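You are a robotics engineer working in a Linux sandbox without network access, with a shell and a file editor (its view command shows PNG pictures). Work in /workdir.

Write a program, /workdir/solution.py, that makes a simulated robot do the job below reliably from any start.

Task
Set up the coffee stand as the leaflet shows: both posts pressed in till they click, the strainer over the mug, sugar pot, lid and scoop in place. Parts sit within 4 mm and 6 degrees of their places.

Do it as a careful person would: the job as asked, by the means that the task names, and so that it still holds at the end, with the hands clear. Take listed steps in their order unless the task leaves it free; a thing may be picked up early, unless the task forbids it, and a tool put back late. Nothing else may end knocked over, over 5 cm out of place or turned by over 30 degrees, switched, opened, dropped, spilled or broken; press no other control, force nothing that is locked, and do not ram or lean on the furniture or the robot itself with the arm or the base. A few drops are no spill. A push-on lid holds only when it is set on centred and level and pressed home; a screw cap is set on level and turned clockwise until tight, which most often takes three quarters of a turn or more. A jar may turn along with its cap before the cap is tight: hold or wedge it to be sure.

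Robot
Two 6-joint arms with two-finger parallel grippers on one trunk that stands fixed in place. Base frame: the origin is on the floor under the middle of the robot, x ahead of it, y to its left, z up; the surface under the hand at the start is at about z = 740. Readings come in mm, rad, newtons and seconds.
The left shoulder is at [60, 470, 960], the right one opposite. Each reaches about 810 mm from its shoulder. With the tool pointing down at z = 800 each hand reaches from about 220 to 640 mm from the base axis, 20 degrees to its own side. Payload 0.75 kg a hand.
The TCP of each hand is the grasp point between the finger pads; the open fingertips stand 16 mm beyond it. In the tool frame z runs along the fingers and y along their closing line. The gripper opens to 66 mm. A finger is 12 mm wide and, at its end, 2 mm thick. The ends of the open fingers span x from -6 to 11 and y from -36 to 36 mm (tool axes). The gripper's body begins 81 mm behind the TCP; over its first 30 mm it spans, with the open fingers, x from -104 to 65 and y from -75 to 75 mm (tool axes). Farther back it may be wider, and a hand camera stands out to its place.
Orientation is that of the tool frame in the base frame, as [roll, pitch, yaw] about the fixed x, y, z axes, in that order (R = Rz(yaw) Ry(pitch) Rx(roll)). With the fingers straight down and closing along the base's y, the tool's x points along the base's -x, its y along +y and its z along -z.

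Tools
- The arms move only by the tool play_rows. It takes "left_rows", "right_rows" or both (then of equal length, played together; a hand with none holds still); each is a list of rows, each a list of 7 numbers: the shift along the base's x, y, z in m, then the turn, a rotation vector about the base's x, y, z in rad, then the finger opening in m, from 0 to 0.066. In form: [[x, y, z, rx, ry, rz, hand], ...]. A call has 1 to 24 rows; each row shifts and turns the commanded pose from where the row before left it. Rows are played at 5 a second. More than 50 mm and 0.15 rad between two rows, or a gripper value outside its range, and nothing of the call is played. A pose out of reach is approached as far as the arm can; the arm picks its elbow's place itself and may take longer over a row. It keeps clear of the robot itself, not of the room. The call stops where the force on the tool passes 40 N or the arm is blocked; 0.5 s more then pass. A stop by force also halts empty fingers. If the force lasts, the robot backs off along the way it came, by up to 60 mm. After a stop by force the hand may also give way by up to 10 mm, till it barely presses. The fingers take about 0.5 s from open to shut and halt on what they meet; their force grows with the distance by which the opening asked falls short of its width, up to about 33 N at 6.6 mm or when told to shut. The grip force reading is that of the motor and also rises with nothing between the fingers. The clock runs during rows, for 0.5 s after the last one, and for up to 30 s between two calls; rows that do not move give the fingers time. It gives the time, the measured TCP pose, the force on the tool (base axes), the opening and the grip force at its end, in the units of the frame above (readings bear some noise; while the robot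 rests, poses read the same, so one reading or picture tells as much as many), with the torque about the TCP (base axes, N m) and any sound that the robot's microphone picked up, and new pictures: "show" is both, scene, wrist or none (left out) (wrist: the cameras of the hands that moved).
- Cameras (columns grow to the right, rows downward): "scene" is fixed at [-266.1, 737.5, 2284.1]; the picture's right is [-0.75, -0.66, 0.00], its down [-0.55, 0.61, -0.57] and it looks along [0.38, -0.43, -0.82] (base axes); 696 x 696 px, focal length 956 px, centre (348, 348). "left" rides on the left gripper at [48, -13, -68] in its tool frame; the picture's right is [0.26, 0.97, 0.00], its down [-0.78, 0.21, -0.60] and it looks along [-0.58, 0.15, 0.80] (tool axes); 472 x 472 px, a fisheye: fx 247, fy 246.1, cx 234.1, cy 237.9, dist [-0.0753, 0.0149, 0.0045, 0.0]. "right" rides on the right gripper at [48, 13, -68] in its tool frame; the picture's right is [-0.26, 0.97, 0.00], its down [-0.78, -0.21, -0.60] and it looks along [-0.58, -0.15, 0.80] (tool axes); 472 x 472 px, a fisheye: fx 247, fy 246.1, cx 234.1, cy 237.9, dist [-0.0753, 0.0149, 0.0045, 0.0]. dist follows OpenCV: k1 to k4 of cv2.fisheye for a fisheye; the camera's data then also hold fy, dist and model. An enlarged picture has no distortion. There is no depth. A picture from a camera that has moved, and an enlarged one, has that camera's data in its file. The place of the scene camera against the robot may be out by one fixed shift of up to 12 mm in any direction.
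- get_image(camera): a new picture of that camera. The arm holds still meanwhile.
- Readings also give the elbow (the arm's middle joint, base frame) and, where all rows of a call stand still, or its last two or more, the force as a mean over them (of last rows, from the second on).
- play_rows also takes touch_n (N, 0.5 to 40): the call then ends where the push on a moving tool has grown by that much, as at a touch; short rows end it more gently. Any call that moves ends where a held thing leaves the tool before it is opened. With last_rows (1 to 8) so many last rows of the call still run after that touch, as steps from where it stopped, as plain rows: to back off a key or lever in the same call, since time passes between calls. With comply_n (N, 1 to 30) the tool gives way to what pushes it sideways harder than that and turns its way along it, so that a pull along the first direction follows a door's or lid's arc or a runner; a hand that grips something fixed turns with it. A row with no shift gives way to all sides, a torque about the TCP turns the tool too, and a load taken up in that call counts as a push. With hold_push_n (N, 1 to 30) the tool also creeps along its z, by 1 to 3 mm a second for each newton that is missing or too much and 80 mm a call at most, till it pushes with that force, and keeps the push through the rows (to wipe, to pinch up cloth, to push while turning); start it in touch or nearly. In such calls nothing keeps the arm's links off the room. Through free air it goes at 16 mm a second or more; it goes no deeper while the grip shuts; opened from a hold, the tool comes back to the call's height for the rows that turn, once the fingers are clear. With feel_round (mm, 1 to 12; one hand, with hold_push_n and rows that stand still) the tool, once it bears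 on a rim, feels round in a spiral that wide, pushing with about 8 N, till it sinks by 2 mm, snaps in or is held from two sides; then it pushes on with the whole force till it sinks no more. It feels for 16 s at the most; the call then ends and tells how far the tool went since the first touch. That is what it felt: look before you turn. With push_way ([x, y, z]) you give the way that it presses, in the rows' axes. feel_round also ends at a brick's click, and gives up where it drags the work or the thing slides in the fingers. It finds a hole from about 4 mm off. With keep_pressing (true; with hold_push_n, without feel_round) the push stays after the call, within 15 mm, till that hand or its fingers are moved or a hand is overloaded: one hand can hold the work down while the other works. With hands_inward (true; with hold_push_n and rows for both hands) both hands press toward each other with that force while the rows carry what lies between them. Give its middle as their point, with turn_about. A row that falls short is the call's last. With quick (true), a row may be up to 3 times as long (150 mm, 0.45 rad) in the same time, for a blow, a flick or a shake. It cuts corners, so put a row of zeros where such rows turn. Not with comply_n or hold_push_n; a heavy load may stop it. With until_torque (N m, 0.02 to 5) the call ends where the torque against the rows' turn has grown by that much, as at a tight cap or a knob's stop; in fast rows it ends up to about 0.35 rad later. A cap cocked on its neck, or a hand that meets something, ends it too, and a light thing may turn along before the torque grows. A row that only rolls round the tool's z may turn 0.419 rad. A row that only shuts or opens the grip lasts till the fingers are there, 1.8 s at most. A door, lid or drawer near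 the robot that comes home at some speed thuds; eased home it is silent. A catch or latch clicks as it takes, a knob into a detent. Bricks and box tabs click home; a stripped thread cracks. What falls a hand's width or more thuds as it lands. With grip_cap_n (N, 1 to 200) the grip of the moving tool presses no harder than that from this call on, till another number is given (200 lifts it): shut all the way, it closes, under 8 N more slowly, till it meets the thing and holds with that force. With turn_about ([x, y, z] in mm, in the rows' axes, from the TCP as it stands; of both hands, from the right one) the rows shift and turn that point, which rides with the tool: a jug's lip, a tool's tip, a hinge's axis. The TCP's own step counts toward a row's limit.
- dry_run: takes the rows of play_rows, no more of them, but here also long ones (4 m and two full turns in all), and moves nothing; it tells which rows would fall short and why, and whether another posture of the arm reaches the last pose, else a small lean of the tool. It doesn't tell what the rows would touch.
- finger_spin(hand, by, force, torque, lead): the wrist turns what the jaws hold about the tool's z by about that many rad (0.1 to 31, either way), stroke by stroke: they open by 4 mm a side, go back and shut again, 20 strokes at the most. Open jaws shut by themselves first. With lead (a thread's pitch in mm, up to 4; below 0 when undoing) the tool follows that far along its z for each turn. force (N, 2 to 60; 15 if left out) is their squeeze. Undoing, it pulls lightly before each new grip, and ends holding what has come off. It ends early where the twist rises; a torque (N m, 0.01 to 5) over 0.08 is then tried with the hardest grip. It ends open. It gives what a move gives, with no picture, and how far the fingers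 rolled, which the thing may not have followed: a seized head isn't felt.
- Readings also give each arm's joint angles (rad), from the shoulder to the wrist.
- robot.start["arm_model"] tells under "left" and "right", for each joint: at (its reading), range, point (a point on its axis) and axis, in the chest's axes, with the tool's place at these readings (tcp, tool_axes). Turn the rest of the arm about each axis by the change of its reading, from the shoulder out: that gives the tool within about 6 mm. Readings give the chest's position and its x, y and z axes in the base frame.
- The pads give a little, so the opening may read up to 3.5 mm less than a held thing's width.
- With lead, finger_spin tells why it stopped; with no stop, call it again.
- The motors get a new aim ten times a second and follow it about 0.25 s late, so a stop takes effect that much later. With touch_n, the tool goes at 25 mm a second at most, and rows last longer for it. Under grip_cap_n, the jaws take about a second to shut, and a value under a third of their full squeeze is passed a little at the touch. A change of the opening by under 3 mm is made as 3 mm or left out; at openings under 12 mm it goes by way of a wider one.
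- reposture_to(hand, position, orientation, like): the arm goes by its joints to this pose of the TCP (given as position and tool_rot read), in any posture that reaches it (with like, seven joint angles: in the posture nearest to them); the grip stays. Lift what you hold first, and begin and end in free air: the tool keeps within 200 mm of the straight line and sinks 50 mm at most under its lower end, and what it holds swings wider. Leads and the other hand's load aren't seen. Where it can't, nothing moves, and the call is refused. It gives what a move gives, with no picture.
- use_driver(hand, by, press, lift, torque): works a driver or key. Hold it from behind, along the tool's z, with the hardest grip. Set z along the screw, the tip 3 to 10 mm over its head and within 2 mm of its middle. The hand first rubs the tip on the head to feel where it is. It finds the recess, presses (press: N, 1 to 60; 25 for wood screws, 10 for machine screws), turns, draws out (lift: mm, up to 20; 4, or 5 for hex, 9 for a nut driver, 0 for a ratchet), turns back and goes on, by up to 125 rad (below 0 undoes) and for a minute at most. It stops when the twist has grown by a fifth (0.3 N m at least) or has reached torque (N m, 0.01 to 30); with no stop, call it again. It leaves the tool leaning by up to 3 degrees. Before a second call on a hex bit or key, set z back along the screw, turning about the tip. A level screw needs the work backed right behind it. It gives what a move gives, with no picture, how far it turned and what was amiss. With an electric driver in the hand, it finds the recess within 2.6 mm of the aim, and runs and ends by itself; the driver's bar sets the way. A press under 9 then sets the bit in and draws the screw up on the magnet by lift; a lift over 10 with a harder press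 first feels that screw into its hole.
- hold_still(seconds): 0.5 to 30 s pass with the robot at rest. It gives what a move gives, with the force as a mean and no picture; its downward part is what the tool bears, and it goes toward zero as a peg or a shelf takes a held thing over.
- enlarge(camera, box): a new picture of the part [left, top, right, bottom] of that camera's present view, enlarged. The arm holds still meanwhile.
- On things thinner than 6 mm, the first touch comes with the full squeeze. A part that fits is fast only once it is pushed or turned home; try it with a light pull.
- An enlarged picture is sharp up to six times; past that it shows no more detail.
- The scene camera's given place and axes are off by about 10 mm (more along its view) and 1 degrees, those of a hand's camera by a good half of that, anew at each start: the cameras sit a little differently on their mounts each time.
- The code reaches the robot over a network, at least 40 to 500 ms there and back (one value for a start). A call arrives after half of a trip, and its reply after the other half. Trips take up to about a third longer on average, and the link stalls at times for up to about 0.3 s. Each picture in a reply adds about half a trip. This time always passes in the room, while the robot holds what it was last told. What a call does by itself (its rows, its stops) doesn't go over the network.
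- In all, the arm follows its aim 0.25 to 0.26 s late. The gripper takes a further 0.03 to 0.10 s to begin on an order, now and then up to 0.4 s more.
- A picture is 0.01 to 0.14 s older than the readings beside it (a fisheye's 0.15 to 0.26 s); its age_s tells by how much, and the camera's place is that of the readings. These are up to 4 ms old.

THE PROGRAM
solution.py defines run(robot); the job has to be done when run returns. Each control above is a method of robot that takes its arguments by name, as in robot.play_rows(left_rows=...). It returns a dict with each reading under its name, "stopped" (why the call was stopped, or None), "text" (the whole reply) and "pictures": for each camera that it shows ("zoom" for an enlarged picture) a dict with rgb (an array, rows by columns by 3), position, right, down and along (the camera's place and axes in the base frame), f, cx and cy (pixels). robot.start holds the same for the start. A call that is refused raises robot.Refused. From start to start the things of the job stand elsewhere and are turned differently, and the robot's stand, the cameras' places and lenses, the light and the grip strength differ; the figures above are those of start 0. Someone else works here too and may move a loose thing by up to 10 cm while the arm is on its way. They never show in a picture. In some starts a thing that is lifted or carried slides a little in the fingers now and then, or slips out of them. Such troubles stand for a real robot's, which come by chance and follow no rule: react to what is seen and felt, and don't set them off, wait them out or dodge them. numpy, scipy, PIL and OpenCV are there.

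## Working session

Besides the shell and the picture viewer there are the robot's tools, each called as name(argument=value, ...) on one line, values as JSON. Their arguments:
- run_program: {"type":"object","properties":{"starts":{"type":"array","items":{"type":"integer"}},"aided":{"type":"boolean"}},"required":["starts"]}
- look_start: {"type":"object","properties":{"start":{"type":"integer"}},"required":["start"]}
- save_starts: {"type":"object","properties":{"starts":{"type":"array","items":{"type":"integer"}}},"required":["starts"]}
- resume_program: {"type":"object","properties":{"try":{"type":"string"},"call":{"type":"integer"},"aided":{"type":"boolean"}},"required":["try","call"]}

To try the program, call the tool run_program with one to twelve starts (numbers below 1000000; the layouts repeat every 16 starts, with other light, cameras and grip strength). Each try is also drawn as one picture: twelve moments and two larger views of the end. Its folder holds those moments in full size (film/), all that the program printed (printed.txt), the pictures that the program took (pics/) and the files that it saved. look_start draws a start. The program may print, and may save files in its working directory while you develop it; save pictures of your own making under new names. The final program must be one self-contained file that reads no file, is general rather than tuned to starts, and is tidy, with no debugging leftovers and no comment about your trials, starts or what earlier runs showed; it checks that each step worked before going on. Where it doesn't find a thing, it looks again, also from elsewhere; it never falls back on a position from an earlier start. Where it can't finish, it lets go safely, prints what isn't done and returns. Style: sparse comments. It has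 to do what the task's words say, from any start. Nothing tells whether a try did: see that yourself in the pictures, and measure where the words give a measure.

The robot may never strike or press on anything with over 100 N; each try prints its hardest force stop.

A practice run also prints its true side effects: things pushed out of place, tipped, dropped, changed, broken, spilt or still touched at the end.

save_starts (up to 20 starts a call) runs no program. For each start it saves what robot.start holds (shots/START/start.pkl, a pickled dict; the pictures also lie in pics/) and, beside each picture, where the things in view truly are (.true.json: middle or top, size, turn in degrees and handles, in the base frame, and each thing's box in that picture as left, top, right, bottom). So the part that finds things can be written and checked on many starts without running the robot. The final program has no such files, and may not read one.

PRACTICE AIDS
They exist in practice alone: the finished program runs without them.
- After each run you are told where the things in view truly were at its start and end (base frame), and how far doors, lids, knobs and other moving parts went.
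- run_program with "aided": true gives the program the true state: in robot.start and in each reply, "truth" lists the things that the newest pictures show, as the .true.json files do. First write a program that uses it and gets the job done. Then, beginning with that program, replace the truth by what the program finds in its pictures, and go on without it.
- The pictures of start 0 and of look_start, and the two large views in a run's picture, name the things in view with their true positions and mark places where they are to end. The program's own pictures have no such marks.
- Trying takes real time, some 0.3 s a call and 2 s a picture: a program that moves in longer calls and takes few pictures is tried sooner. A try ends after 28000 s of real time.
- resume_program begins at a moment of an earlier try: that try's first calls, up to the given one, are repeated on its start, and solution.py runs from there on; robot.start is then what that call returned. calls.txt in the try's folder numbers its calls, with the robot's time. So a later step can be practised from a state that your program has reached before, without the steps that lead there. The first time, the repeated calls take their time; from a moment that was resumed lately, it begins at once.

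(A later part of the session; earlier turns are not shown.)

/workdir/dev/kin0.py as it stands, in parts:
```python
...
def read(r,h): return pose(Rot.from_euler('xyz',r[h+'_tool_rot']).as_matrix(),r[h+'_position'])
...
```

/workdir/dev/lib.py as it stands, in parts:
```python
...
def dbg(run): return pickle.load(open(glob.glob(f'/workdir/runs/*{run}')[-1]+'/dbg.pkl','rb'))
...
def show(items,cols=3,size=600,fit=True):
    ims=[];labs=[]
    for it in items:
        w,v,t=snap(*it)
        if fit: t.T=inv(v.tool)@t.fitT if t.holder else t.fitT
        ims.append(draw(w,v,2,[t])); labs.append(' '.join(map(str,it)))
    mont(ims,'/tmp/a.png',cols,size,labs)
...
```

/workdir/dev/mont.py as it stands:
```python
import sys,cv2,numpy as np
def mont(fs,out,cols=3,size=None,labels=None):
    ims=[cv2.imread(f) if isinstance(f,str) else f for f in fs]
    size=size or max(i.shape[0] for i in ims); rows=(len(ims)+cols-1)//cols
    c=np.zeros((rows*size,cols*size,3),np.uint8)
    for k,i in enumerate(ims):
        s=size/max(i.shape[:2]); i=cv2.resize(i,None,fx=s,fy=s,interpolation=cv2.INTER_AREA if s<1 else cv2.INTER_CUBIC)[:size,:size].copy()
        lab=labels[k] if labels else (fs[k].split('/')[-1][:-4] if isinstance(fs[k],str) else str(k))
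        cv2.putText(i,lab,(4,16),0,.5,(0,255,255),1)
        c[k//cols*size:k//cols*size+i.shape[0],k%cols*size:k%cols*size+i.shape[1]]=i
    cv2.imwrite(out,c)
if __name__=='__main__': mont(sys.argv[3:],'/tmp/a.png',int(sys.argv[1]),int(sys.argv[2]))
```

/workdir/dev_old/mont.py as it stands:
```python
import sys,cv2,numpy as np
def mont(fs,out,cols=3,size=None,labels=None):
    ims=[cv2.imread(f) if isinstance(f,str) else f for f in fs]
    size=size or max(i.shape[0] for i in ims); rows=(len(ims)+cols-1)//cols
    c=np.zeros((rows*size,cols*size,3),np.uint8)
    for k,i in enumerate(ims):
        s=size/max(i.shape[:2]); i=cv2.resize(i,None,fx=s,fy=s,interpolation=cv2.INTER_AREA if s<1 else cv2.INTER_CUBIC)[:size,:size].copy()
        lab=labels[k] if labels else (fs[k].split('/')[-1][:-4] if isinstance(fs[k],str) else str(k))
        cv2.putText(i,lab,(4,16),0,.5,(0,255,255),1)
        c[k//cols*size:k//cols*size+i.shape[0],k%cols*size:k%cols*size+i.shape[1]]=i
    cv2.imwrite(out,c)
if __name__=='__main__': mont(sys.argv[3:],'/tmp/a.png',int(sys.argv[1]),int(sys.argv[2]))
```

```bash
cd /workdir && cat src/h_job.py; cat dev/dbg.py
```

```text
# ---------------------------------------------------------------- the job

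# Where the left hand stands to look over the table: x, y, z, heading, lean and roll. The right one mirrors it.
LOOKOUTS = [(300, 400, 1070, 0, -5, 0), (510, 390, 1040, -25, 5, 25), (450, 150, 1020, -20, 0, -10), (270, 130, 1040, -45, -8, 10)]
FURTHER_LOOKOUTS = [(580, 260, 1000, 10, 15, 0), (540, 520, 1020, -50, 0, 0), (330, 0, 990, -20, 15, 0), (300, 330, 1020, -90, 0, 30)]
ASIDE = [np.zeros(3)] * 2 + [r * around(a) for r, turn in ((1.2, 0), (2.2, 45)) for a in range(turn, 360, 90)]


class Stuck(Exception):
    """A step cannot be done."""


class Job:
    def __init__(self, robot):
        self.arms = [Arm(robot, side) for side in ("left", "right")]
        self.world = World(self.arms)

    def lookout(self, arm, place):
        x, y, z, heading, lean, roll = place
        R = rot_z(-arm.sign * heading * DEG) @ rot_y(-lean * DEG) @ DOWN @ rot_z(arm.sign * roll * DEG)
        return arm.solve(pose(R, (x, -arm.sign * y, z)))

    def finger_view(self, arm):
        return arm.shoot(apply(arm.tool, [p for side in (1, -1) for p in finger_corners(arm.opening, side, -8, 30)]))

    def survey(self):
        """Looks over the table from above, calibrating each camera by its fingers on the way."""
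        w, views = self.world, []
        for arm in self.arms:
            arm.send([arm.aim + arm.inverse(shifted(arm.read, max(0.0, 1060 - arm.read[2, 3]) * Z)) - arm.q])
            arm.resync(PARK)
        for arm in self.arms:
            wide, close = [], []
            for k, place in enumerate(LOOKOUTS):
                arm.grip = 30 if k == 1 else OPEN
                arm.go(np.linspace(arm.q, self.lookout(arm, place), 8)[1:], rest=4)
                wide.append(arm.shoot())
                if k < 2:
                    close.append(self.finger_view(arm))
            arm.go(np.linspace(arm.q, PARK, 8)[1:])
            balance_white(arm, wide)
            for view in close:
                view.develop()
                w.sight_fingers(view)
            views += wide
        w.find_all(views)

    # ------------------------------------------------------------ going and looking

    def park(self, arm):
        if np.abs(arm.q - PARK).max() > 0.1:
            arm.go(find_way(self.world, arm, PARK), rest=0)
            arm.resync(PARK)

    def travel(self, arm, T):
        q = arm.solve(T)
        if not within(q):
            raise Setback("the %s arm cannot reach that far" % arm.side)
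        self.park(self.arms[arm is self.arms[0]])
        arm.go(find_way(self.world, arm, q), rest=4)
        self.world.drift(arm)

    def above(self, arm, T, heights):
        """The first of these heights over T that the arm reaches with room to spare."""
        room = Room(self.world)
        for height in heights:
            U = shifted(T, height * Z)
            if np.isfinite(strain(arm, U)) and room.hand_gap(arm, arm.solve(U), arm.grip) > 8:
                return U
        return T

    def frame(self, arm, *clouds, margin=8.0):
        P = np.vstack(clouds)
        return arm.shoot(np.vstack([P + d for d in np.vstack([np.eye(3), -np.eye(3)]) * margin]))

    def check_scene(self, view, *but):
        """Looks anew for each thing in the view that is not where it was."""
        w = self.world
        for thing in w.known(*but, w.leaflet, w.beaker):
            if not thing.holder and view.inside(view.project(thing.middle), 25) and w.sight(view, thing) is False:
                if thing.quality < 0.3 and not thing.support:
                    w.look_for(thing, [view], thing.middle, 1.3)

    def forget(self, thing):
        """Gives up a thing's place, or the belief that it is in the hand."""
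        arm = thing.holder
        thing.last = Spot(thing.pose) if arm or not thing.support else Spot(thing.seat, thing.support, thing.depth)
        thing.T = thing.holder = thing.support = None
        thing.depth = 0.0
        if arm:
            arm.held, thing.fallen = None, True
            arm.set_grip(thing.grip.opening, 3)

    def search(self, thing):
        """Looks over the table for a thing whose place is not known."""
        w, last = self.world, thing.last
        stands = [(arm, self.lookout(arm, place)) for arm in self.arms for place in LOOKOUTS + FURTHER_LOOKOUTS]
        if last:
            stands.sort(key=lambda s: norm((apply(s[0].tool_at(s[1]), (-80, 0, 280)) - last.T[:3, 3])[:2]))
        for arm, q in stands:
            if arm.held:
                continue
            arm.grip = OPEN
            self.travel(arm, arm.tool_at(q))
            view = arm.shoot()
            self.check_scene(view)
            if last and last.support and w.find_seated(thing, [view], [last], 0.55):
                return
            if w.look_for(thing, [view], least=1.2):
                return
        raise Stuck("the %s is nowhere to be seen" % thing.name)

    def watch(self, arm, thing, margin):
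        """A close look at a thing that is about to be taken."""
        w, before = self.world, thing.T
        view = self.frame(arm, thing.cloud, margin=margin)
        if thing is w.scoop and thing.rest is not None and margin > 5:
            w.turn_over(view, thing)
        seen = w.sight(view, thing)
        if seen is False and (thing.support or not w.look_for(thing, [view, arm.shoot()], thing.middle, 1.25)):
            raise Lost(thing)
        if seen and thing.kind.handle:
            w.aim_handle(thing, [view])
        change = between(before, thing.T)
        if norm(change[:3]) > 25 or (thing.kind.fold and norm(change[3:]) > 0.25):
            raise Replan("the %s lies elsewhere" % thing.name)

    def watch_held(self, arm, view):
        """Updates where the held thing sits in the fingers."""
        w, thing = self.world, arm.held
        w.slacken(thing, (0.3, 0.1, 0.3, 0.003, 0.008, 0.003))
        if w.sight(view, thing) is False:
            w.slacken(thing, (4, 0.5, 6, 0.04, 0.2, 0.06))
            w.sight(view, thing)

    # ------------------------------------------------------------ taking and leaving

    def take(self, thing, leg):
        """Brings the fingers round the thing, guided by the hand's camera, and shuts them."""
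        w, arm, grip = self.world, leg.arm, leg.grip
        local = inv(thing.T) @ leg.pick

        def target(back):
            return thing.T @ local @ pose(p=-back * Z)

        arm.grip = grip.opening
        self.travel(arm, self.above(arm, target(grip.standoff), (80, 55, 30)))
        self.check_scene(arm.shoot(), thing)
        self.watch(arm, thing, 20)
        self.travel(arm, target(grip.standoff))
        self.watch(arm, thing, 8)
        try:
            arm.settle(target(grip.standoff), near=1.5, tilt=0.03)
            arm.glide(target(7), touch_n=15)
            self.watch(arm, thing, 5)
            arm.settle(target(5), near=1.2, tilt=0.05)
            arm.close_in(target(0))
            if norm(between(arm.tool, target(0))[:3]) > 2:
                arm.close_in(target(-0.5))
            note("  at", between(arm.tool, target(0))[:3], arm.force)
            arm.set_grip(0, 5)
            if abs(arm.opening - grip.width + 1) > 4 or arm.opening < 0.3:
                raise Setback("the fingers shut to %.0f mm on the %s" % (arm.opening, thing.name))
        except Setback:
            arm.set_grip(grip.opening, 3)
            arm.glide(arm.tool @ pose(p=-grip.standoff * Z))
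            raise
        if thing is w.strainer and not thing.support and thing.depth:
            w.put(w.beaker, flat_pose(*thing.T[:2, 3], TABLE_Z), (1, 1, 1, 0.01, 0.01, 0.01), BEAKER.rests[0], by=arm)
        T = inv(arm.tool) @ thing.T
        T[1, 3] -= (T @ local)[1, 3]
        w.put(thing, T, np.full(6, 1e-3), holder=arm)
        w.slacken(thing, (1.5, 0.7, 1.5, 0.04, 0.05, 0.04))
        arm.held, arm.width, thing.grip = thing, arm.opening, grip

    def pick(self, thing, leg):
        arm, lift = leg.arm, Spot(thing.T, None, thing.depth).lift
        self.take(thing, leg)
        thing.depth = 0.0
        arm.glide(shifted(arm.tool, lift * Z), 8)
        self.watch_held(arm, self.frame(arm, thing.cloud))

    def place(self, thing, leg):
        w, arm, spot = self.world, leg.arm, leg.spot
        twist = inv(spot.T) @ leg.drop @ thing.T

        def target(up):
            return shifted(spot.T @ twist, up * Z) @ inv(thing.T)

        def look(wide=False):
            ring = apply(spot.T, [(x, y, spot.depth) for x in (-40, 40) for y in (-40, 40)])
            low = thing.cloud[thing.cloud[:, 2] < thing.cloud[:, 2].min() + 70]
            view = arm.shoot() if wide else self.frame(arm, low, ring)
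            self.watch_held(arm, view)
            for guide in spot.guides:
                if w.sight(view, guide) is False and wide and guide.quality < 0.3 and guide in (w.base, w.block):
                    raise Lost(guide)

        self.travel(arm, self.above(arm, target(spot.lift), (30, 15)))
        if spot.support:
            look(True)
            look()
            arm.settle(target(spot.depth + 9), thing.T[:3, 3], 1.5)
            look()
            self.insert(arm, thing, spot, target, look)
        else:
            view = arm.shoot()
            self.check_scene(view)
            self.watch_held(arm, self.frame(arm, thing.cloud))
            arm.settle(target(4), thing.T[:3, 3], 2.0, 0.025)
            arm.close_in(target(-0.5), thing.T[:3, 3])
        self.let_go(arm, spot)

    def insert(self, arm, thing, spot, target, look):
        """Lowers the held thing into its spot. Where it stands up on the rim, it is lifted and tried a little aside."""
        def height():
            return thing.pose[2, 3] - spot.T[2, 3]

        entry, tilt = min(spot.depth, 20), 0.012 if thing.kind is YOKE else 0.025
        for aside in ASIDE:
            for near in (1.0, 0.7):
                arm.settle(shifted(target(entry + 3), aside), thing.T[:3, 3], near, tilt)
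                look()
            foot = thing.T[:3, 3]
            arm.close_in(shifted(target(entry - 5), aside), foot)
            note("entry", height() - entry, (thing.pose[:3, 3] - spot.T[:3, 3])[:2], arm.force)
            if height() < entry - 2.3:
                down = shifted(target(0), (thing.pose[:3, 3] - spot.T[:3, 3]) * [1, 1, 0])
                arm.follow(arm.line(shifted(down, -1.5 * Z)), 4, 2)
                note("down", height(), arm.force)
                if height() > 2.2 and thing.kind is not POST:
                    arm.press(down, foot, -6 * Z)
                    note("pressed", height(), arm.force)
                if height() < (5.5 if thing.kind is POST else 2.8):
                    break
            arm.inch(foot, (entry + 3 - height()) * Z)
            look()
        else:
            arm.glide(shifted(arm.tool, 15 * Z))
            raise Setback("the %s does not go in" % thing.name)
        if spot.clicks:
            self.push_home(arm, thing, down, (11, 16, 22))
        arm.relax()
        look()
        note("seen", between(spot.T, thing.pose) * [1, 1, 1, 57, 57, 57])

    def push_home(self, arm, post, T, forces):
        """Presses the post in with growing force till it clicks, or slides in the fingers."""
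        clicks = arm.clicks
        for force in forces:
            stopped = arm.press(T, post.T[:3, 3], -force * Z)
            post.fast = arm.clicks > clicks
            note("press", force, arm.tool[2, 3] - T[2, 3], arm.force, stopped, post.fast)
            if post.fast or stopped or arm.tool[2, 3] < T[2, 3] - 5:
                break

    def let_go(self, arm, spot):
        w, thing = self.world, arm.held
        T, grip = thing.pose, thing.grip
        arm.held = None
        arm.set_grip(grip.opening, 4)
        w.put(thing, spot.T if thing.fast else T, (1, 1, 1, 0.03, 0.03, 0.04), support=spot.support, by=arm)
        thing.depth = spot.depth
        if not spot.support:
            thing.rest = min(thing.kind.rests, key=lambda rest: -rest[2, :3] @ T[2, :3])
            thing.level()
        arm.glide(arm.tool @ pose(p=-grip.standoff * Z), 8, 4)
        view = self.frame(arm, thing.cloud, margin=25)
        for guide in spot.guides:
            w.sight(view, guide)
        if spot.support and not thing.fast:
            thing.seat = settled(thing.seat, inv(spot.support.T) @ spot.T)
        if w.sight(view, thing) is False and not thing.fast:
            raise Lost(thing)

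    # ------------------------------------------------------------ the steps

    def plan(self, thing, goal, shunned):
        w, stops = self.world, []
        leg = find_route(w, thing, [goal], [], shunned)
        if leg and leg.cost < REGRIP + 0.3:
            return leg
        if thing.kind is STRAINER:
            stops += Spot(flat_pose(0, 0, BEAKER_TOP), w.beaker, SOCK).turns(0)
        elif thing.kind is POST:
            stops += [spot for spot in w.sockets(w.base, w.block) if norm(between(spot.T, goal.T)[:3]) > 15]
        else:
            stops += table_spots(w, thing, Room(w, thing))
        if thing.kind.fold == 1:
            stops += goal.turns(0)
        return (find_route(w, thing, [goal], stops, shunned) or leg
                or find_route(w, thing, [goal], stops, shunned, least_gap=-3))

    def press_again(self, post, goal, shunned):
        """Presses on the shoulder of a post that stands in its hole but has not clicked."""
        leg = find_route(self.world, post, [goal], [], shunned, pin_grips())
        if not leg:
            raise Stuck("the post has not clicked")
        self.take(post, leg)
        self.push_home(leg.arm, post, shifted(leg.arm.tool, -3 * Z), (14, 20, 26, 32))
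        leg.arm.relax()
        self.let_go(leg.arm, goal)

    def bring(self, thing, goal):
        """Carries the thing to its goal, by as many legs and new tries as that takes."""
        shunned, near_misses = [], 0
        for _ in range(22):
            leg = None
            try:
                for needed in self.world.things:
                    if needed.T is None and (needed.last or needed in (thing, *goal.guides)):
                        self.search(needed)
                if thing.fast:
                    return
                if not thing.holder and goal.clicks and goal.holds(thing, mm=6):
                    self.press_again(thing, goal, shunned)
                    continue
                if not thing.holder and goal.holds(thing):
                    near_misses += 1
                    if near_misses > 2 or goal.holds(thing, degrees=3.5):
                        return
                leg = self.plan(thing, goal, shunned)
                if not leg:
                    raise Stuck("no way to bring the %s to its place" % thing.name)
                if thing.holder:
                    self.place(thing, leg)
                else:
                    self.pick(thing, leg)
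            except Setback as setback:
                note("SETBACK", setback)
                if leg and not isinstance(setback, Replan):
                    shunned.append((leg.arm, leg.drop if thing.holder else leg.pick))
                if isinstance(setback, Lost):
                    self.forget(setback.thing)
        raise Stuck("the %s did not get to its place" % thing.name)

    def steps(self):
        """The leaflet's steps, as a part and its goal."""
        w, floor = self.world, BASE_TOP - RECESS
        yield w.mug, Spot(flat_pose(*MUG_SPOT, floor), w.base, RECESS)
        yield w.pot, Spot(flat_pose(*POT_SPOT, floor), w.base, RECESS)
        yield w.lid, Spot(flat_pose(0, 0, POT_TOP - LID_PLUG), w.pot, LID_PLUG)
        yield w.scoop, Spot(flat_pose(*SCOOP_SPOT, BASE_TOP - SCOOP_HOLE), w.base, SCOOP_HOLE)
        holes = [Spot(flat_pose(*hole, BASE_TOP - PEG), w.base, PEG, clicks=True) for hole in POST_SPOTS]
        holes.sort(key=lambda hole: -norm(hole.T[:3, 3] - self.arms[0].shoulder))
        posts = sorted((w.post_a, w.post_b), key=lambda post: norm(post.middle - self.arms[0].shoulder))
        yield from zip(posts, holes)
        yield w.yoke, Bridge(w.base, posts)
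        turn = PI * round((yaw_of(w.base.T) - yaw_of(w.yoke.T)) / PI)
        yield w.strainer, Spot(flat_pose(0, 0, YOKE_TOP, turn), w.yoke, SOCK)


def settled(seat, spot):
    """Where a part comes to rest in its spot when it is let go: level and at its height."""
    T = inv(spot) @ seat
    return spot @ flat_pose(*np.clip(T[:2, 3], -1.5, 1.5), 0, yaw_of(T))


def run(robot):
    job = Job(robot)
    job.survey()
    for thing, goal in job.steps():
        try:
            job.bring(thing, goal)
            note("=====", thing.name)
        except Stuck as stuck:
            note("=====", stuck)
            if thing.kind in (POST, YOKE) or thing.holder:
                break
    for arm in job.arms:
        job.park(arm)


# ======== debugging wrapper
import pickle, time as _time, traceback
np.set_printoptions(suppress=True, linewidth=250, precision=1)
_S = dict(clock=0.0, calls=0, snaps=[], truth={}, pic=None, replies=[])
_NAMES={'stand base':'base','coffee scoop':'scoop','enamel mug':'mug','sugar pot':'pot','sugar pot lid':'lid','ring yoke':'yoke','flannel strainer':'strainer','turned post':'post','strainer beaker':'beaker','yoke rest':'rest','peg block':'block'}
def note(*a):
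    line = ' '.join((f'{x:.1f}' if isinstance(x, float) else str(x)).replace('\n', ' | ') for x in a)
    with open('log.txt', 'a') as f: f.write(f"{_S['clock']:6.1f} #{_S['calls']} {line}\n")
    if line.startswith('====='): print(f"{_S['clock']:.0f}", line[6:], end='; ')
class _Robot:
    def __init__(s, r): s._r = r; s.start = r.start; s.Refused = r.Refused
    def __getattr__(s, n):
        f = getattr(s._r, n)
        def g(**k):
            try: rep = f(**k)
            except Exception as e:
                note('REFUSED', n, e); raise
            _S['calls'] += 1; _S['clock'] = rep.get('clock', _S['clock'])
            if rep.get('truth'): _S['truth'] = rep['truth']
            if rep.get('stopped'): note('STOP', n, rep['stopped'])
            for l in rep['text'].split('\n'):
                if any(x in l for x in ('sound', 'heard', 'thud', 'click', 'reach')): note('TEXT', l[:200])
            _S['replies'].append((n, k, {a: b for a, b in rep.items() if a != 'pictures'}, {c: {a: b for a, b in p.items() if a != 'rgb'} for c, p in (rep.get('pictures') or {}).items()}))
            return rep
        return g
_view_init = View.__init__
def _vi(s, p, a):
    _view_init(s, p, a); s.call = _S['calls']; s.truth = _S['truth']
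View.__init__ = _vi
def _state(w):
    return dict(P=w.P.astype(np.float32), arms=[(a.offsets.copy(), a.camera.copy(), a.white, a.q.copy(), a.opening, a.grip) for a in w.arms],
                things={t.name: (t.T, t.rest, t.holder and t.holder.side, t.support and t.support.name, t.seat, t.depth) for t in w.things})
def _err(view, t):
    c = [x for x in view.truth if _NAMES.get(x['name']) == t.name.split('_')[0]]
    if not c or t.T is None: return ''
    m = apply(t.pose, {'mug': (0, -10, 28), 'strainer': (0, -24, -24)}.get(t.name, t.kind.mid)); x = min(c, key=lambda x: norm(m - x['centre']))
    return f"err{m - x['centre']} true{x['centre']} yaw{x['yaw']:.0f}/{yaw_of(t.pose) / DEG:.0f} tilt{x['tilt']}/{tilt_of(t.pose) / DEG:.0f}"
_sight = World.sight
def _si(w, view, t, *a, **k):
    st = _state(w); A = inv(view.arm.tool_at(view.q)) @ t.T if not t.holder else t.T
    r = _sight(w, view, t, *a, **k)
    B = inv(view.arm.tool_at(view.q)) @ t.T if not t.holder else t.T; d = between(A, B); R = view.tool[:3, :3]
    _S['snaps'].append((view.call, t.name, view.arm.side, view.q, view.opening, view.f, view.centre, st, t.fit.T, r))
    note(f"   see {t.name}{'*' * bool(t.holder)} p{view.call} {r} q{t.fit.quality:.2f} c{t.fit.cover:.0f} d{R @ d[:3]}{R @ d[3:] / DEG}", _err(view, t))
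    return r
World.sight = _si
def _wrap(cls, name, fmt):
    f = getattr(cls, name)
    def g(*a, **k):
        t = _time.process_time(); r = f(*a, **k); note(fmt(r, *a, **k), f'[{_time.process_time() - t:.1f}s]'); return r
    setattr(cls, name, g)
_wrap(World, 'find', lambda r, w, t, *a, **k: f"  find {t.name} {r} {getattr(t, 'worth', 0):.2f}")
_wrap(Job, 'plan', lambda r, j, t, *a, **k: f"PLAN {t.name} " + ('none' if not r else f"{r.arm.side} cost{r.cost:.1f} w{r.grip.width} gc{r.grip.cost:.1f} lean{math.acos(-r.pick[2, 2]) / DEG:.0f}>{math.acos(-r.drop[2, 2]) / DEG:.0f} to {r.spot.support and r.spot.support.name}{r.spot.T[:3, 3]}"))
_wrap(Arm, 'settle', lambda r, a, T, p=(0, 0, 0), *x, **k: f"  settle {apply(T, p) - apply(a.tool, p)}{between(a.tool, T)[3:] / DEG} f{a.force}")
_wrap(Arm, 'set_grip', lambda r, a, o, *x, **k: f"  grip {o} -> {a.opening:.1f} f{a.force}")
_run = run
def run(robot):
    try: _run(_Robot(robot))
    except Exception: note(traceback.format_exc()); print(traceback.format_exc()[-600:])
    finally: pickle.dump(_S, open('dbg.pkl', 'wb'))
```

```bash
cd /workdir && cat dev/lib.py dev/log.py dev/t_plan.py dev/t_why.py dev/sub.py; ls runs | tail -30
```

```text
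import sys,json,glob,pickle,time,os
for f in sorted(glob.glob('/workdir/src/[a-z]_*.py')): exec(compile(open(f).read(),f,'exec'))
sys.path.insert(0,'/workdir/dev')
from mont import mont
np.set_printoptions(suppress=True,linewidth=200,precision=2)
NAMES={'stand base':'base','coffee scoop':'scoop','enamel mug':'mug','sugar pot':'pot','sugar pot lid':'lid','ring yoke':'yoke','flannel strainer':'strainer','turned post':'post','strainer beaker':'beaker','yoke rest':'rest','peg block':'block'}
def note(*a): pass
def truths(s):
    th={}
    for f in glob.glob(f'/workdir/shots/{s%16}/pics/*.true.json'):
        for t in json.load(open(f))['things']: th[(t['name'],round(t['centre'][1]))]=t
    return list(th.values())
def compare(w,tr):
    o=[]
    for t in w.things:
        n=t.name.split('_')[0]
        if t.T is None: o.append(f'{t.name}:MISSING'); continue
        c=[x for x in tr if NAMES.get(x['name'])==n]
        if not c: continue
        m=apply(t.pose,{'mug':(0,-10,28),'strainer':(0,-24,-24)}.get(n,t.kind.mid)); x=min(c,key=lambda x:norm(m-x['centre'])); e=m-x['centre']
        yaw=yaw_of(t.pose) if n!='scoop' else math.atan2(t.pose[1,0],t.pose[0,0])
        f=2 if n=='scoop' else t.kind.fold; ey=wrap((yaw-x['yaw']*DEG)*f)/f/DEG if f else 0
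        o.append(f'{t.name[:6]} {norm(e[:2]):.1f}'+(f'z{e[2]:.0f}' if abs(e[2])>1.5 else '')+(f'@{ey:.0f}' if abs(ey)>1.5 else '')+('!!' if norm(e)>5 or abs(ey)>6 else ''))
    return ' '.join(o)
def draw(w,v,k=2,things=None):
    v.locate(); im=cv2.resize(v.raw[:,:,::-1],None,fx=k,fy=k,interpolation=cv2.INTER_CUBIC); op=round(v.opening,1)
    items=[(t.kind.shape,v.tool@t.T if t.holder else t.T,w.scenery(v,t)) for t in (things or w.known()) if not t.holder or t.holder is v.arm]+[(fingers(op,0,30),v.tool,[(fingers(op,30),v.tool)]+w.scenery(v)[1:])]
    for parts,T,oth in items:
        o=Outline(v,parts,T,oth)
        if len(o)<2: continue
        o.search(4); m,t=o.match(T,2)
        for u,mm,tt,ww in zip(o.uv,m,t,o.weight):
            cv2.circle(im,tuple(int(a) for a in (u*k-.5)*16),18,(0,255,0) if abs(mm)<1.5 and tt/ww>.25 else ((0,0,255) if ww>.9 else (0,200,255)),-1,cv2.LINE_AA,4)
    return im
def mkarms(s=0):
    class R: start=pickle.load(open(f'/workdir/shots/{s%16}/start.pkl','rb'))
    return [Arm(R,h) for h in ('left','right')]
def mkview(arms,rec):
    side,tag,q,op,f,c,raw=rec; a=arms[side=='right']; a.q,a.opening=q,op; v=View(dict(f=f,cx=c[0],cy=c[1],rgb=raw),a); v.tag=tag; return v
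def truth_world(s):
    arms=mkarms(s); w=World(arms); tr={}
    for t in truths(s): tr.setdefault(NAMES.get(t['name']),[]).append(t)
    def P(t,z=740): return flat_pose(*t['centre'][:2],z,t['yaw']*DEG)
    def at(th,T,mid,c): w.put(th,shifted(T,(np.array(c)-apply(T,mid))*[1,1,0]))
    for n in ('base','pot','lid','rest'):
        if n in tr: w.put(getattr(w,n),P(tr[n][0]))
    t=tr['mug'][0]; at(w.mug,P(t),(0,-10,28),t['centre'])
    t=tr['strainer'][0]; at(w.strainer,P(t,820),(0,-24,-24),t['centre']); w.put(w.beaker,flat_pose(*w.strainer.T[:2,3],740))
    t=tr['yoke'][0]; w.put(w.yoke,P(t,t['centre'][2]-6))
    t=tr['scoop'][0]; at(w.scoop,P(t,0)@SCOOP.rests[0],SCOOP.mid,t['centre'])
    a,b=sorted(tr['post'],key=lambda t:t['centre'][1]); w.put(w.post_a,P(a,748)); w.put(w.post_b,P(b,748))
    d=np.subtract(b['centre'],a['centre']); w.put(w.block,flat_pose(*a['centre'][:2],740,math.atan2(d[1],d[0])))
    w.put(w.leaflet,flat_pose(875,60,740))
    return w
def survey_file(s): return pickle.load(open(f'/workdir/runs/00{8+(s>7)}_start{s}/views.pkl','rb'))
def seen_world(s):
    w=World(mkarms(s)); T=survey_file(s)[1]
    for t in w.things: w.put(t,T[t.name])
    if w.scoop.T[2,1]<0: w.scoop.T=w.scoop.T@pose(rot_z(PI))
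    w.post_a.depth=w.post_b.depth=14; w.strainer.depth=60
    return w
def topview(w,k=.55,extra=()):
    im=np.full((int(640*k),int(1150*k),3),235,np.uint8); f=lambda P:np.c_[(600-P[:,1])*k,(830-P[:,0])*k].astype(int)
    for a in w.arms:
        for r in (590,690): cv2.circle(im,tuple(f(a.shoulder[None])[0].tolist()),int(r*k),(200,200,200),1)
    col=dict(base=(60,100,170),leaflet=(150,150,150),block=(90,190,210),beaker=(120,120,120),rest=(90,190,210),mug=(170,60,20),pot=(0,0,200),lid=(0,0,120),scoop=(0,150,0),post_a=(0,0,0),post_b=(0,0,0),yoke=(30,70,140),strainer=(160,0,160))
    for t in w.known():
        P=t.cloud
        if t.name=='base': P=P[(P[:,2]<760)|(np.abs(t.kind.cloud[:,1]+56)<1)]; P=P[P[:,2]>745]
        for u in f(P): cv2.circle(im,tuple(u.tolist()),0,col[t.name])
    for P in extra:
        for u in f(P): cv2.circle(im,tuple(u.tolist()),1,(255,0,0))
    return im
def dbg(run): return pickle.load(open(glob.glob(f'/workdir/runs/*{run}')[-1]+'/dbg.pkl','rb'))
def aims(run):
    S=dbg(run); arms=dict(zip(('left','right'),mkarms())); C={}; out=[]; last={}
    for i,(n,k,r,p) in enumerate(S['replies']):
        if n=='reposture_to': C[k['hand']]=pose(Rotation.from_euler('xyz',k['orientation']).as_matrix(),k['position']); arms[k['hand']].note(r); last[k['hand']]=(arms[k['hand']].inverse(C[k['hand']]),arms[k['hand']].q)
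        if n!='play_rows': continue
        for side,a in arms.items():
            if side+'_rows' in k and C.get(side) is not None:
                for row in k[side+'_rows']: C[side]=nudged(C[side],np.r_[np.array(row[:3])*1000,row[3:6]])
                a.note(r)
                if r['stopped']: C[side]=a.read
                elif 'hold_push_n' in k: C[side]=None; continue
                aim=a.inverse(C[side]); out.append(dict(i=i+1,side=side,aim=aim,q=a.q,aim0=last[side][0],q0=last[side][1],rows=len(k[side+'_rows']),stopped=r['stopped'],force=a.force,t=r['clock'],arm=a)); last[side]=(aim,a.q)
    return out
def snap(run,call,name=None,k=0):
    run=glob.glob(f'/workdir/runs/*{run}')[-1]; S=_cache.setdefault(run,None) or _cache.__setitem__(run,pickle.load(open(run+'/dbg.pkl','rb'))) or _cache[run]
    s=[s for s in S['snaps'] if s[0]==call and name in (None,s[1])][k]; call,name,side,q,op,f,c,st,fit,r=s
    arms=mkarms(); w=World(arms); w.P=st['P'].astype(float)
    for a,x in zip(arms,st['arms']): a.offsets,a.camera,a.white,a.q,a.opening,a.grip=x
    for t in w.things:
        t.T,t.rest,h,sup,t.seat,t.depth=st['things'][t.name]; t.holder=h and arms[h=='right']; t.support=sup and getattr(w,sup)
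        if h: t.holder.held=t
    a=arms[side=='right']; keep=a.q,a.opening; a.q,a.opening=q,op
    v=View(dict(f=f,cx=c[0],cy=c[1],rgb=cv2.imread(sorted(glob.glob(f'{run}/pics/*_zoom.png'),key=lambda f:int(f.split('/')[-1].split('_')[0]))[sum(x[0]=='enlarge' for x in S['replies'][:call])-1])[:,:,::-1].copy()),a); a.q,a.opening=keep
    t=getattr(w,name); t.fitT=fit
    return w,v,t
_cache={}

def show(items,cols=3,size=600,fit=True):
    ims=[];labs=[]
    for it in items:
        w,v,t=snap(*it)
        if fit: t.T=inv(v.tool)@t.fitT if t.holder else t.fitT
        ims.append(draw(w,v,2,[t])); labs.append(' '.join(map(str,it)))
    mont(ims,'/tmp/a.png',cols,size,labs)
def loose(w,v,t,T=None,shape=None,sig=(4,4,4,.1,.1,.1),n=6):
    v.locate(); T=t.fitT if T is None else T; S=np.diag(np.square(sig)); oth=w.scenery(v,t); rng=np.random.default_rng(0)
    return max((refine(v,shape or t.kind.shape,shifted(T,rng.normal(size=3)*1.5*(k>0)),T,S,oth,(20,12,7,4)) for k in range(n)),key=lambda f:f.quality)
import sys,re,glob
run=glob.glob(f'/workdir/runs/*{sys.argv[1]}')[-1]; t0=float(sys.argv[2]) if len(sys.argv)>2 else 0; t1=float(sys.argv[3]) if len(sys.argv)>3 else 1e9; lvl=int(sys.argv[4]) if len(sys.argv)>4 else 1
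first=None
for l in open(run+'/log.txt'):
    try: t=float(l.split()[0])
    except: print(l[:200].rstrip()); continue
    if not t0<=t<=t1: continue
    l=re.sub(r'\s+',' ',l).replace('[ ','[').replace(' ]',']').replace('-0. ','0 ').replace('. ',' ').replace('.]',']').replace(' [0.0s]','')
    if ' see ' in l:
        if lvl==0 or ' None q0.00' in l: continue
        m=re.search(r' d\[(.*?)\]\[(.*?)\]',l); d=[abs(float(x)) for x in m[1].split()]; a=[abs(float(x)) for x in m[2].split()]
        if lvl==1 and ('#26 ' in l or ' None ' in l or (' True ' in l and max(d)<1.5 and max(a[:2])<1.5)): continue
    if lvl<2 and (' settle ' in l or '#26 ' in l): continue
    print(l[:190])
exec(open('/workdir/dev/lib.py').read())
t=time.time(); print({n:len(grips_of(k)) for n,k in dict(base=BASE,mug=MUG,pot=POT,lid=LID,post=POST,scoop=SCOOP,yoke=YOKE,strainer=STRAINER).items()},time.time()-t)
def goals(w):
    b=w.base
    return [(w.mug,Spot(flat_pose(*MUG_SPOT,18),b,6)),(w.pot,Spot(flat_pose(*POT_SPOT,18),b,6)),(w.lid,Spot(flat_pose(0,0,40.5),w.pot,5.5)),(w.scoop,Spot(flat_pose(*SCOOP_SPOT,8),b,16)),
     (w.post_a,Spot(flat_pose(*POST_SPOTS[1],10),b,14)),(w.post_b,Spot(flat_pose(*POST_SPOTS[0],10),b,14)),(w.yoke,Spot(flat_pose(-35,0,154),b,14)),(w.strainer,Spot(flat_pose(0,0,12),w.yoke,60))]
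def dry(w,s):
    o=[];t=time.time();tot=0
    for th,g in goals(w):
        if th is w.strainer: g=Spot(inv(w.yoke.T)@w.base.T@flat_pose(-35,0,166),w.yoke,60)
        here=Spot(th.T,None,{'post_a':14,'post_b':14,'strainer':60}.get(th.name,0)); txt=th.name[:4]+':'
        for hop in range(5):
            stops=table_spots(w,th,Room(w,th)) if th not in(w.strainer,w.post_a,w.post_b) else here.turns(0) if th is w.strainer else []
            if th in(w.mug,w.scoop,w.strainer): stops+=g.turns(0)
            r=find_route(w,th,[g],[])
            if not r or r.cost>REGRIP+.3: r=find_route(w,th,[g],stops) or r
            if not r: txt+='FAIL'; break
            c,arm,grip,A,spot,B=r.cost,r.arm,r.grip,r.pick,r.spot,r.drop
            if hop==0: txt+=f'{c:.1f}'; tot+=c
            txt+=f' {arm.side[0].upper()}{math.acos(-A[2,2])/DEG:.0f}'+(f'>{math.acos(-B[2,2])/DEG:.0f}' if abs(A[2,2]-B[2,2])>.02 else '')
            w.put(th,spot.T); here=spot; th.depth=spot.depth; txt+='*'*(grip.cost>1.4)
            if spot is g: break
            txt+='t' if not spot.support else 's'
        w.put(th,g.T); o.append(txt)
    print(s,f'{time.time()-t:.0f}s {tot:.0f}',' | '.join(o),flush=True)
if __name__=='__main__':
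  for s in map(int,sys.argv[1:]): dry(seen_world(s),s)
exec(open('/workdir/dev/t_plan.py').read().split("if __name__")[0])
def dbg(w,th,T,lift):
    room=Room(w,th); out=[]
    for arm in w.arms:
        n=[0,0,0]; best=(-99,)
        for S in symmetries(th.kind):
            for g in grips_of(th.kind):
                A=T@S@g.G; tips,body=headroom(A,(g.opening+g.width)/2)
                if not(tips>-1 and body>11): continue
                n[0]+=1
                P=np.array([A,shifted(A,-A[:3,2]*g.standoff),shifted(A,Z*lift)])
                if not np.isfinite(strain(arm,P)).all(): continue
                n[1]+=1; gs=[room.hand_gap(arm,q,g.opening) for q in arm.solve(P)]; gap=min(gs); U=P[np.argmin(gs)]
                if gap>best[0]:
                    L=apply(inv(U),room.points); fg,bg=finger_gap(L,g.opening),body_gap(L)-7; i=np.minimum(fg,bg).argmin()
                    best=(round(gap),round(math.acos(-A[2,2])/DEG),int(np.argmin(gs)),L[i].round().tolist(),round(min(fg[i],bg[i])),int(room.points[i,2]))
                n[2]+=int(gap>3)
        if n[1]: out.append((arm.side[0],n,best))
    return out
for s,n in eval(sys.argv[1]):
    w=seen_world(s); th=getattr(w,n); T=th.T
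    for t,g in goals(w):
        if t is th: break
        w.put(t,g.T)
    print(s,n,dbg(w,th,T,24),'GOAL',[x[:2] for x in dbg(w,th,g.T,20)])
def sub(p,*pairs):
    p='/workdir/'+p; s=open(p).read()
    for a,b in zip(pairs[::2],pairs[1::2]):
        assert s.count(a)==1,(p,a,s.count(a))
        s=s.replace(a,b)
    open(p,'w').write(s)
def cut(p,a,b,new):
    p='/workdir/'+p; s=open(p).read(); assert s.count(a)==1,(a,s.count(a)); i=s.index(a); j=s.index(b,i+1) if b else len(s)
    open(p,'w').write(s[:i]+new+s[j:])
007_start3
007_start5
007_start6
007_start7
007_start8
008_start0
008_start1
008_start2
008_start3
008_start4
008_start5
008_start6
008_start7
009_start10
009_start11
009_start12
009_start13
009_start14
009_start15
009_start8
009_start9
010_start0
011_start1
011_start14
011_start15
011_start9
012_start16
012_start26
012_start27
012_start31
```

```bash
cd /workdir && python3 dev/log.py 012_start31 290 480 1 | cut -c1-200 | head -120
```

```text
 290.4 #150 PLAN scoop right cost2.1 w12 gc0.0 lean20>70 to base[337.6 -21.5 748.4] [0.1s] 
 314.0 #161 at [-0.6 -0.5 -0.5] [0.7 2.9 6] 
 316.0 #162 grip 0 -> 10.5 f[-1.2 0.2 6.3] 
 318.7 #164 PLAN scoop right cost1.8 w12 gc0.0 lean20>69 to base[337.5 -21.7 748.5] 
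 324.7 #166 see base p166 True q0.98 c91 d[-0.6 2.2 2.4][0.2 -0.1 0.1] err[1.4 -0.5 0.5] true[410.0, 34.0, 752.0] yaw-167/-166 tilt0/0 
 343.7 #178 entry -0.4 [-0.2 -0] [-5.6 -4.7 7.6] 
 357.0 #187 entry -0.2 [0.8 0.7] [-5.5 -5.5 8.9] 
 372.5 #197 entry -0.2 [1.2 -0.2] [-6.2 -5.3 8.9] 
 384.4 #205 entry -0.4 [0.7 2.3] [-5.9 -5.9 8.9] 
 396.3 #213 entry 0.1 [-0.9 0.1] [-5.3 -5.6 8.7] 
 409.6 #222 entry 0.3 [-0.7 -1.5] [-4.2 -3.3 6.4] 
 423.2 #231 entry 0.2 [2 1.8] [-5.8 -5.6 8.6] 
 433.3 #238 entry -0.5 [-0.7 2.9] [-6.4 -5.8 9.2] 
 451.0 #249 entry -0.4 [-1.6 -0.8] [-5.5 -4.8 7.7] 
 465.2 #258 entry -1.1 [1.6 -1] [-5.5 -4.5 6.9] 
 470.1 #261 SETBACK the scoop does not go in 
 470.1 #261 PLAN scoop right cost4.4 w12 gc0.0 lean76>13 to None[325 -256 746] [1.6s] 
 478.6 #265 see scoop* p265 True q0.91 c95 d[0.3 -0.5 -4][1 -3.2 0.3] err[2.7 -1.2 -1.8] true[365.0, -229.0, 800.0] yaw120/120 tilt87/87 
```

```bash
cd /workdir && python3 dev/log.py 012_start31 312 375 2 | cut -c1-200 | head -70; python3 dev/log.py 012_start31 470 600 1 | cut -c1-200 | head -50
```

```text
 312.0 #160 settle [-0.6 -0.2 0.7][0.2 -0.2 0.2] f[0.2 1.1 2.2] 
 314.0 #161 at [-0.6 -0.5 -0.5] [0.7 2.9 6] 
 316.0 #162 grip 0 -> 10.5 f[-1.2 0.2 6.3] 
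 318.7 #164 see scoop* p164 True q0.93 c97 d[-0.2 -0.8 -0.3][0.2 0.7 -0.4] err[2.1 1.1 0.2] true[319.0, -156.0, 768.0] yaw180/-179 tilt90/90 
 318.7 #164 PLAN scoop right cost1.8 w12 gc0.0 lean20>69 to base[337.5 -21.7 748.5] 
 324.7 #166 see scoop* p166 True q0.81 c70 d[0 -0.2 0.1][0 0 -0.1] err[1 1.2 3.5] true[335.0, -24.0, 857.0] yaw-167/-167 tilt1/1 
 324.7 #166 see base p166 True q0.98 c91 d[-0.6 2.2 2.4][0.2 -0.1 0.1] err[1.4 -0.5 0.5] true[410.0, 34.0, 752.0] yaw-167/-166 tilt0/0 
 324.7 #167 see scoop* p167 True q0.83 c62 d[0.1 -0.2 0][-0.3 -0.1 -0.1] err[1.4 0.1 1.3] true[335.0, -24.0, 857.0] yaw-167/-167 tilt1/1 
 324.7 #167 see base p167 True q0.92 c120 d[0 0.1 0][-0.1 0 -0.1] err[1.4 -0.3 0.4] true[410.0, 34.0, 752.0] yaw-167/-167 tilt0/0 
 332.2 #170 settle [-0.6 -0.5 -0.7][0.1 0.3 0.1] f[1.2 0.6 1.8] 
 332.2 #171 see scoop* p171 True q0.77 c62 d[0.1 -0.8 0.3][-0.8 -0.1 -0.1] err[2.1 0.2 1.6] true[334.0, -20.0, 826.0] yaw-167/-167 tilt0/1 
 332.2 #171 see base p171 True q0.88 c164 d[0.1 0.2 0.3][0.1 0 0] err[1.5 -0.1 0.5] true[410.0, 34.0, 752.0] yaw-167/-167 tilt0/0 
 336.3 #173 settle [-0.4 0.5 1][0 0 -0] f[-1 -1 -3.4] 
 336.3 #174 see scoop* p174 True q0.71 c60 d[0.1 -0.8 0.2][-0.7 -0.1 -0] err[1.5 0.4 2.2] true[335.0, -21.0, 819.0] yaw-167/-167 tilt1/1 
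 336.3 #174 see base p174 True q0.81 c177 d[0.1 0.3 0.7][0.1 0 -0] err[1.6 0.2 0.9] true[410.0, 34.0, 752.0] yaw-167/-167 tilt0/0 
 340.6 #176 settle [-0.1 -0.5 -0.2][0.4 0.4 -0.1] f[-1.3 -1.8 1.8] 
 340.6 #177 see scoop* p177 True q0.71 c60 d[0.1 -1 -0.1][-0.9 -0.2 -0.1] err[2 -0.1 1.5] true[334.0, -19.0, 820.0] yaw-167/-167 tilt1/1 
 340.6 #177 see base p177 True q0.85 c175 d[0.1 0.1 -0.3][0 0 -0] err[1.7 0.3 0.5] true[410.0, 34.0, 752.0] yaw-167/-167 tilt0/0 
 343.7 #178 entry -0.4 [-0.2 -0] [-5.6 -4.7 7.6] 
 345.7 #180 see scoop* p180 True q0.72 c60 d[0 -0.6 0.3][-0.6 -0.1 0.1] err[1.5 0.2 1.8] true[335.0, -19.0, 819.0] yaw-166/-166 tilt1/2 
 345.7 #180 see base p180 True q0.84 c174 d[-0.1 0 -0.2][0 0 -0] err[1.7 0.3 0.3] true[410.0, 34.0, 752.0] yaw-167/-167 tilt0/0 
 347.9 #181 settle [0.3 0.4 -0.1][0.1 0.1 0.1] f[1.7 1.8 1.4] 
 347.9 #182 see scoop* p182 True q0.69 c59 d[0.1 -0.6 0.2][-0.8 -0.1 0] err[1.9 -0.4 1.6] true[334.0, -20.0, 819.0] yaw-167/-167 tilt3/1 
 347.9 #182 see base p182 True q0.85 c179 d[0.1 -0.2 -0.1][0 0 -0] err[1.8 0.1 0.2] true[410.0, 34.0, 752.0] yaw-167/-167 tilt0/0 
 354.0 #185 settle [-0.6 -0.2 -0.6][0.6 0.2 -0.1] f[-1.9 -0.7 -3.1] 
 354.0 #186 see scoop* p186 True q0.68 c64 d[0 -0.5 -0.3][-0.3 0 0.1] err[1.5 -0.3 1.9] true[335.0, -19.0, 819.0] yaw-167/-166 tilt3/1 
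 354.0 #186 see base p186 True q0.85 c174 d[-0.1 0.1 0.1][0 0 0] err[1.6 0.3 0.3] true[410.0, 34.0, 752.0] yaw-167/-167 tilt0/0 
 357.0 #187 entry -0.2 [0.8 0.7] [-5.5 -5.5 8.9] 
 359.0 #189 see scoop* p189 True q0.70 c62 d[-0.1 -0.1 -0.1][-0.1 0.1 -0.1] err[1.9 0 1.5] true[336.0, -18.0, 819.0] yaw-167/-166 tilt3/1 
 359.0 #189 see base p189 True q0.85 c168 d[0 -0.1 -0.2][0 0 -0] err[1.6 0.2 0] true[410.0, 34.0, 752.0] yaw-167/-167 tilt0/0 
 365.4 #192 settle [0.9 1 0.9][1.2 0 0] f[1.9 1.6 1.7] 
 365.4 #193 see scoop* p193 True q0.72 c59 d[0.1 -0.2 0.5][-0.5 0 0.1] err[1.5 0.2 2] true[335.0, -20.0, 818.0] yaw-167/-166 tilt3/2 
 365.4 #193 see base p193 True q0.84 c173 d[0 0.1 0.3][0 0 -0] err[1.6 0.4 0.3] true[410.0, 34.0, 752.0] yaw-167/-167 tilt0/0 
 369.4 #195 settle [-0.4 0.1 -0.5][-0.2 -0.1 0.1] f[2.9 2.6 -4.5] 
 369.4 #196 see scoop* p196 True q0.65 c64 d[0.1 -0.3 -0.4][-0.1 -0.1 -0] err[1.7 -0.5 1.8] true[336.0, -20.0, 819.0] yaw-167/-167 tilt5/0 
 369.4 #196 see base p196 True q0.85 c172 d[0.1 -0.1 -0.1][0 0 -0] err[1.7 0.3 0.1] true[410.0, 34.0, 752.0] yaw-167/-167 tilt0/0 
 372.5 #197 entry -0.2 [1.2 -0.2] [-6.2 -5.3 8.9] 
 374.4 #199 see scoop* p199 True q0.69 c63 d[-0.1 -0.3 -0.1][-0.2 0 0] err[2.1 -1.1 1.2] true[335.0, -20.0, 819.0] yaw-167/-166 tilt4/0 
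 374.4 #199 see base p199 True q0.86 c172 d[0 -0.2 -0.1][0 0 0] err[1.8 0.1 0] true[410.0, 34.0, 752.0] yaw-167/-167 tilt0/0 
 470.1 #261 SETBACK the scoop does not go in 
 470.1 #261 PLAN scoop right cost4.4 w12 gc0.0 lean76>13 to None[325 -256 746] [1.6s] 
 478.6 #265 see scoop* p265 True q0.91 c95 d[0.3 -0.5 -4][1 -3.2 0.3] err[2.7 -1.2 -1.8] true[365.0, -229.0, 800.0] yaw120/120 tilt87/87 
 488.5 #269 grip 26 -> 26.6 f[-0.5 -0.3 0.3] 
 491.5 #271 see scoop p271 True q0.96 c108 d[-0.3 0.2 -1.9][0 0.1 -0.2] err[4 -1.1 -1.1] true[366.0, -229.0, 746.0] yaw119/120 tilt90/90 
 491.5 #271 PLAN scoop right cost1.3 w12 gc0.0 lean35>55 to base[337.3 -20.5 748.1] 
 511.5 #282 at [-2.3 -1.1 -1.1] [12 7.5 8.2] 
 513.5 #283 grip 0 -> 10.5 f[3.5 2.8 4.9] 
 516.2 #285 PLAN scoop right cost1.0 w12 gc0.0 lean36>54 to base[337.2 -20.7 748.1] 
 522.6 #287 see base p287 True q0.92 c103 d[-0.3 1.4 2.2][0.1 -0.1 0.3] err[1.4 0 0.5] true[410.0, 34.0, 752.0] yaw-167/-167 tilt0/0 
 537.7 #297 entry -3.0 [0.7 -0.4] [-3.2 -2.5 3.2] 
 540.2 #298 down -0.3 [-3.8 -3.2 3.3] 
 541.4 #300 seen [-0.6 0 0.5 0.2 -0.4 0.2] 
 543.9 #301 grip 26 -> 26.2 f[1.6 1.8 -1.2] 
 547.2 #303 ===== scoop 
 547.2 #303 PLAN post_a left cost0.2 w17.2 gc0.0 lean20>20 to base[501.6 56.1 750.1] [0.2s] 
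 571.0 #314 at [-0.2 0.1 -1] [-7.6 1.1 1.3] 
 573.0 #315 grip 0 -> 16.4 f[-9.8 1.8 0.4] 
 575.7 #317 PLAN post_a left cost0.1 w17.2 gc0.0 lean21>20 to base[501.4 56.2 750.1] 
 599.5 #330 entry -3.8 [1.9 -1.7] [-7.1 6.1 0.5] 
```

```bash
cd /workdir && export OMP_NUM_THREADS=1 OPENBLAS_NUM_THREADS=1 && python3 -c "
exec(open('dev/lib.py').read())
S=dbg('012_start31')
c=[(s[0],s[1]) for s in S['snaps'] if 160<=s[0]<=190]
print(c)
show([('012_start31',164,'scoop'),('012_start31',167,'scoop'),('012_start31',167,'base'),('012_start31',177,'scoop'),('012_start31',177,'base'),('012_start31',180,'scoop')])
"
```

```text
[(164, 'scoop'), (166, 'scoop'), (166, 'base'), (167, 'scoop'), (167, 'base'), (171, 'scoop'), (171, 'base'), (174, 'scoop'), (174, 'base'), (177, 'scoop'), (177, 'base'), (180, 'scoop'), (180, 'base'), (182, 'scoop'), (182, 'base'), (186, 'scoop'), (186, 'base'), (189, 'scoop'), (189, 'base')]
```

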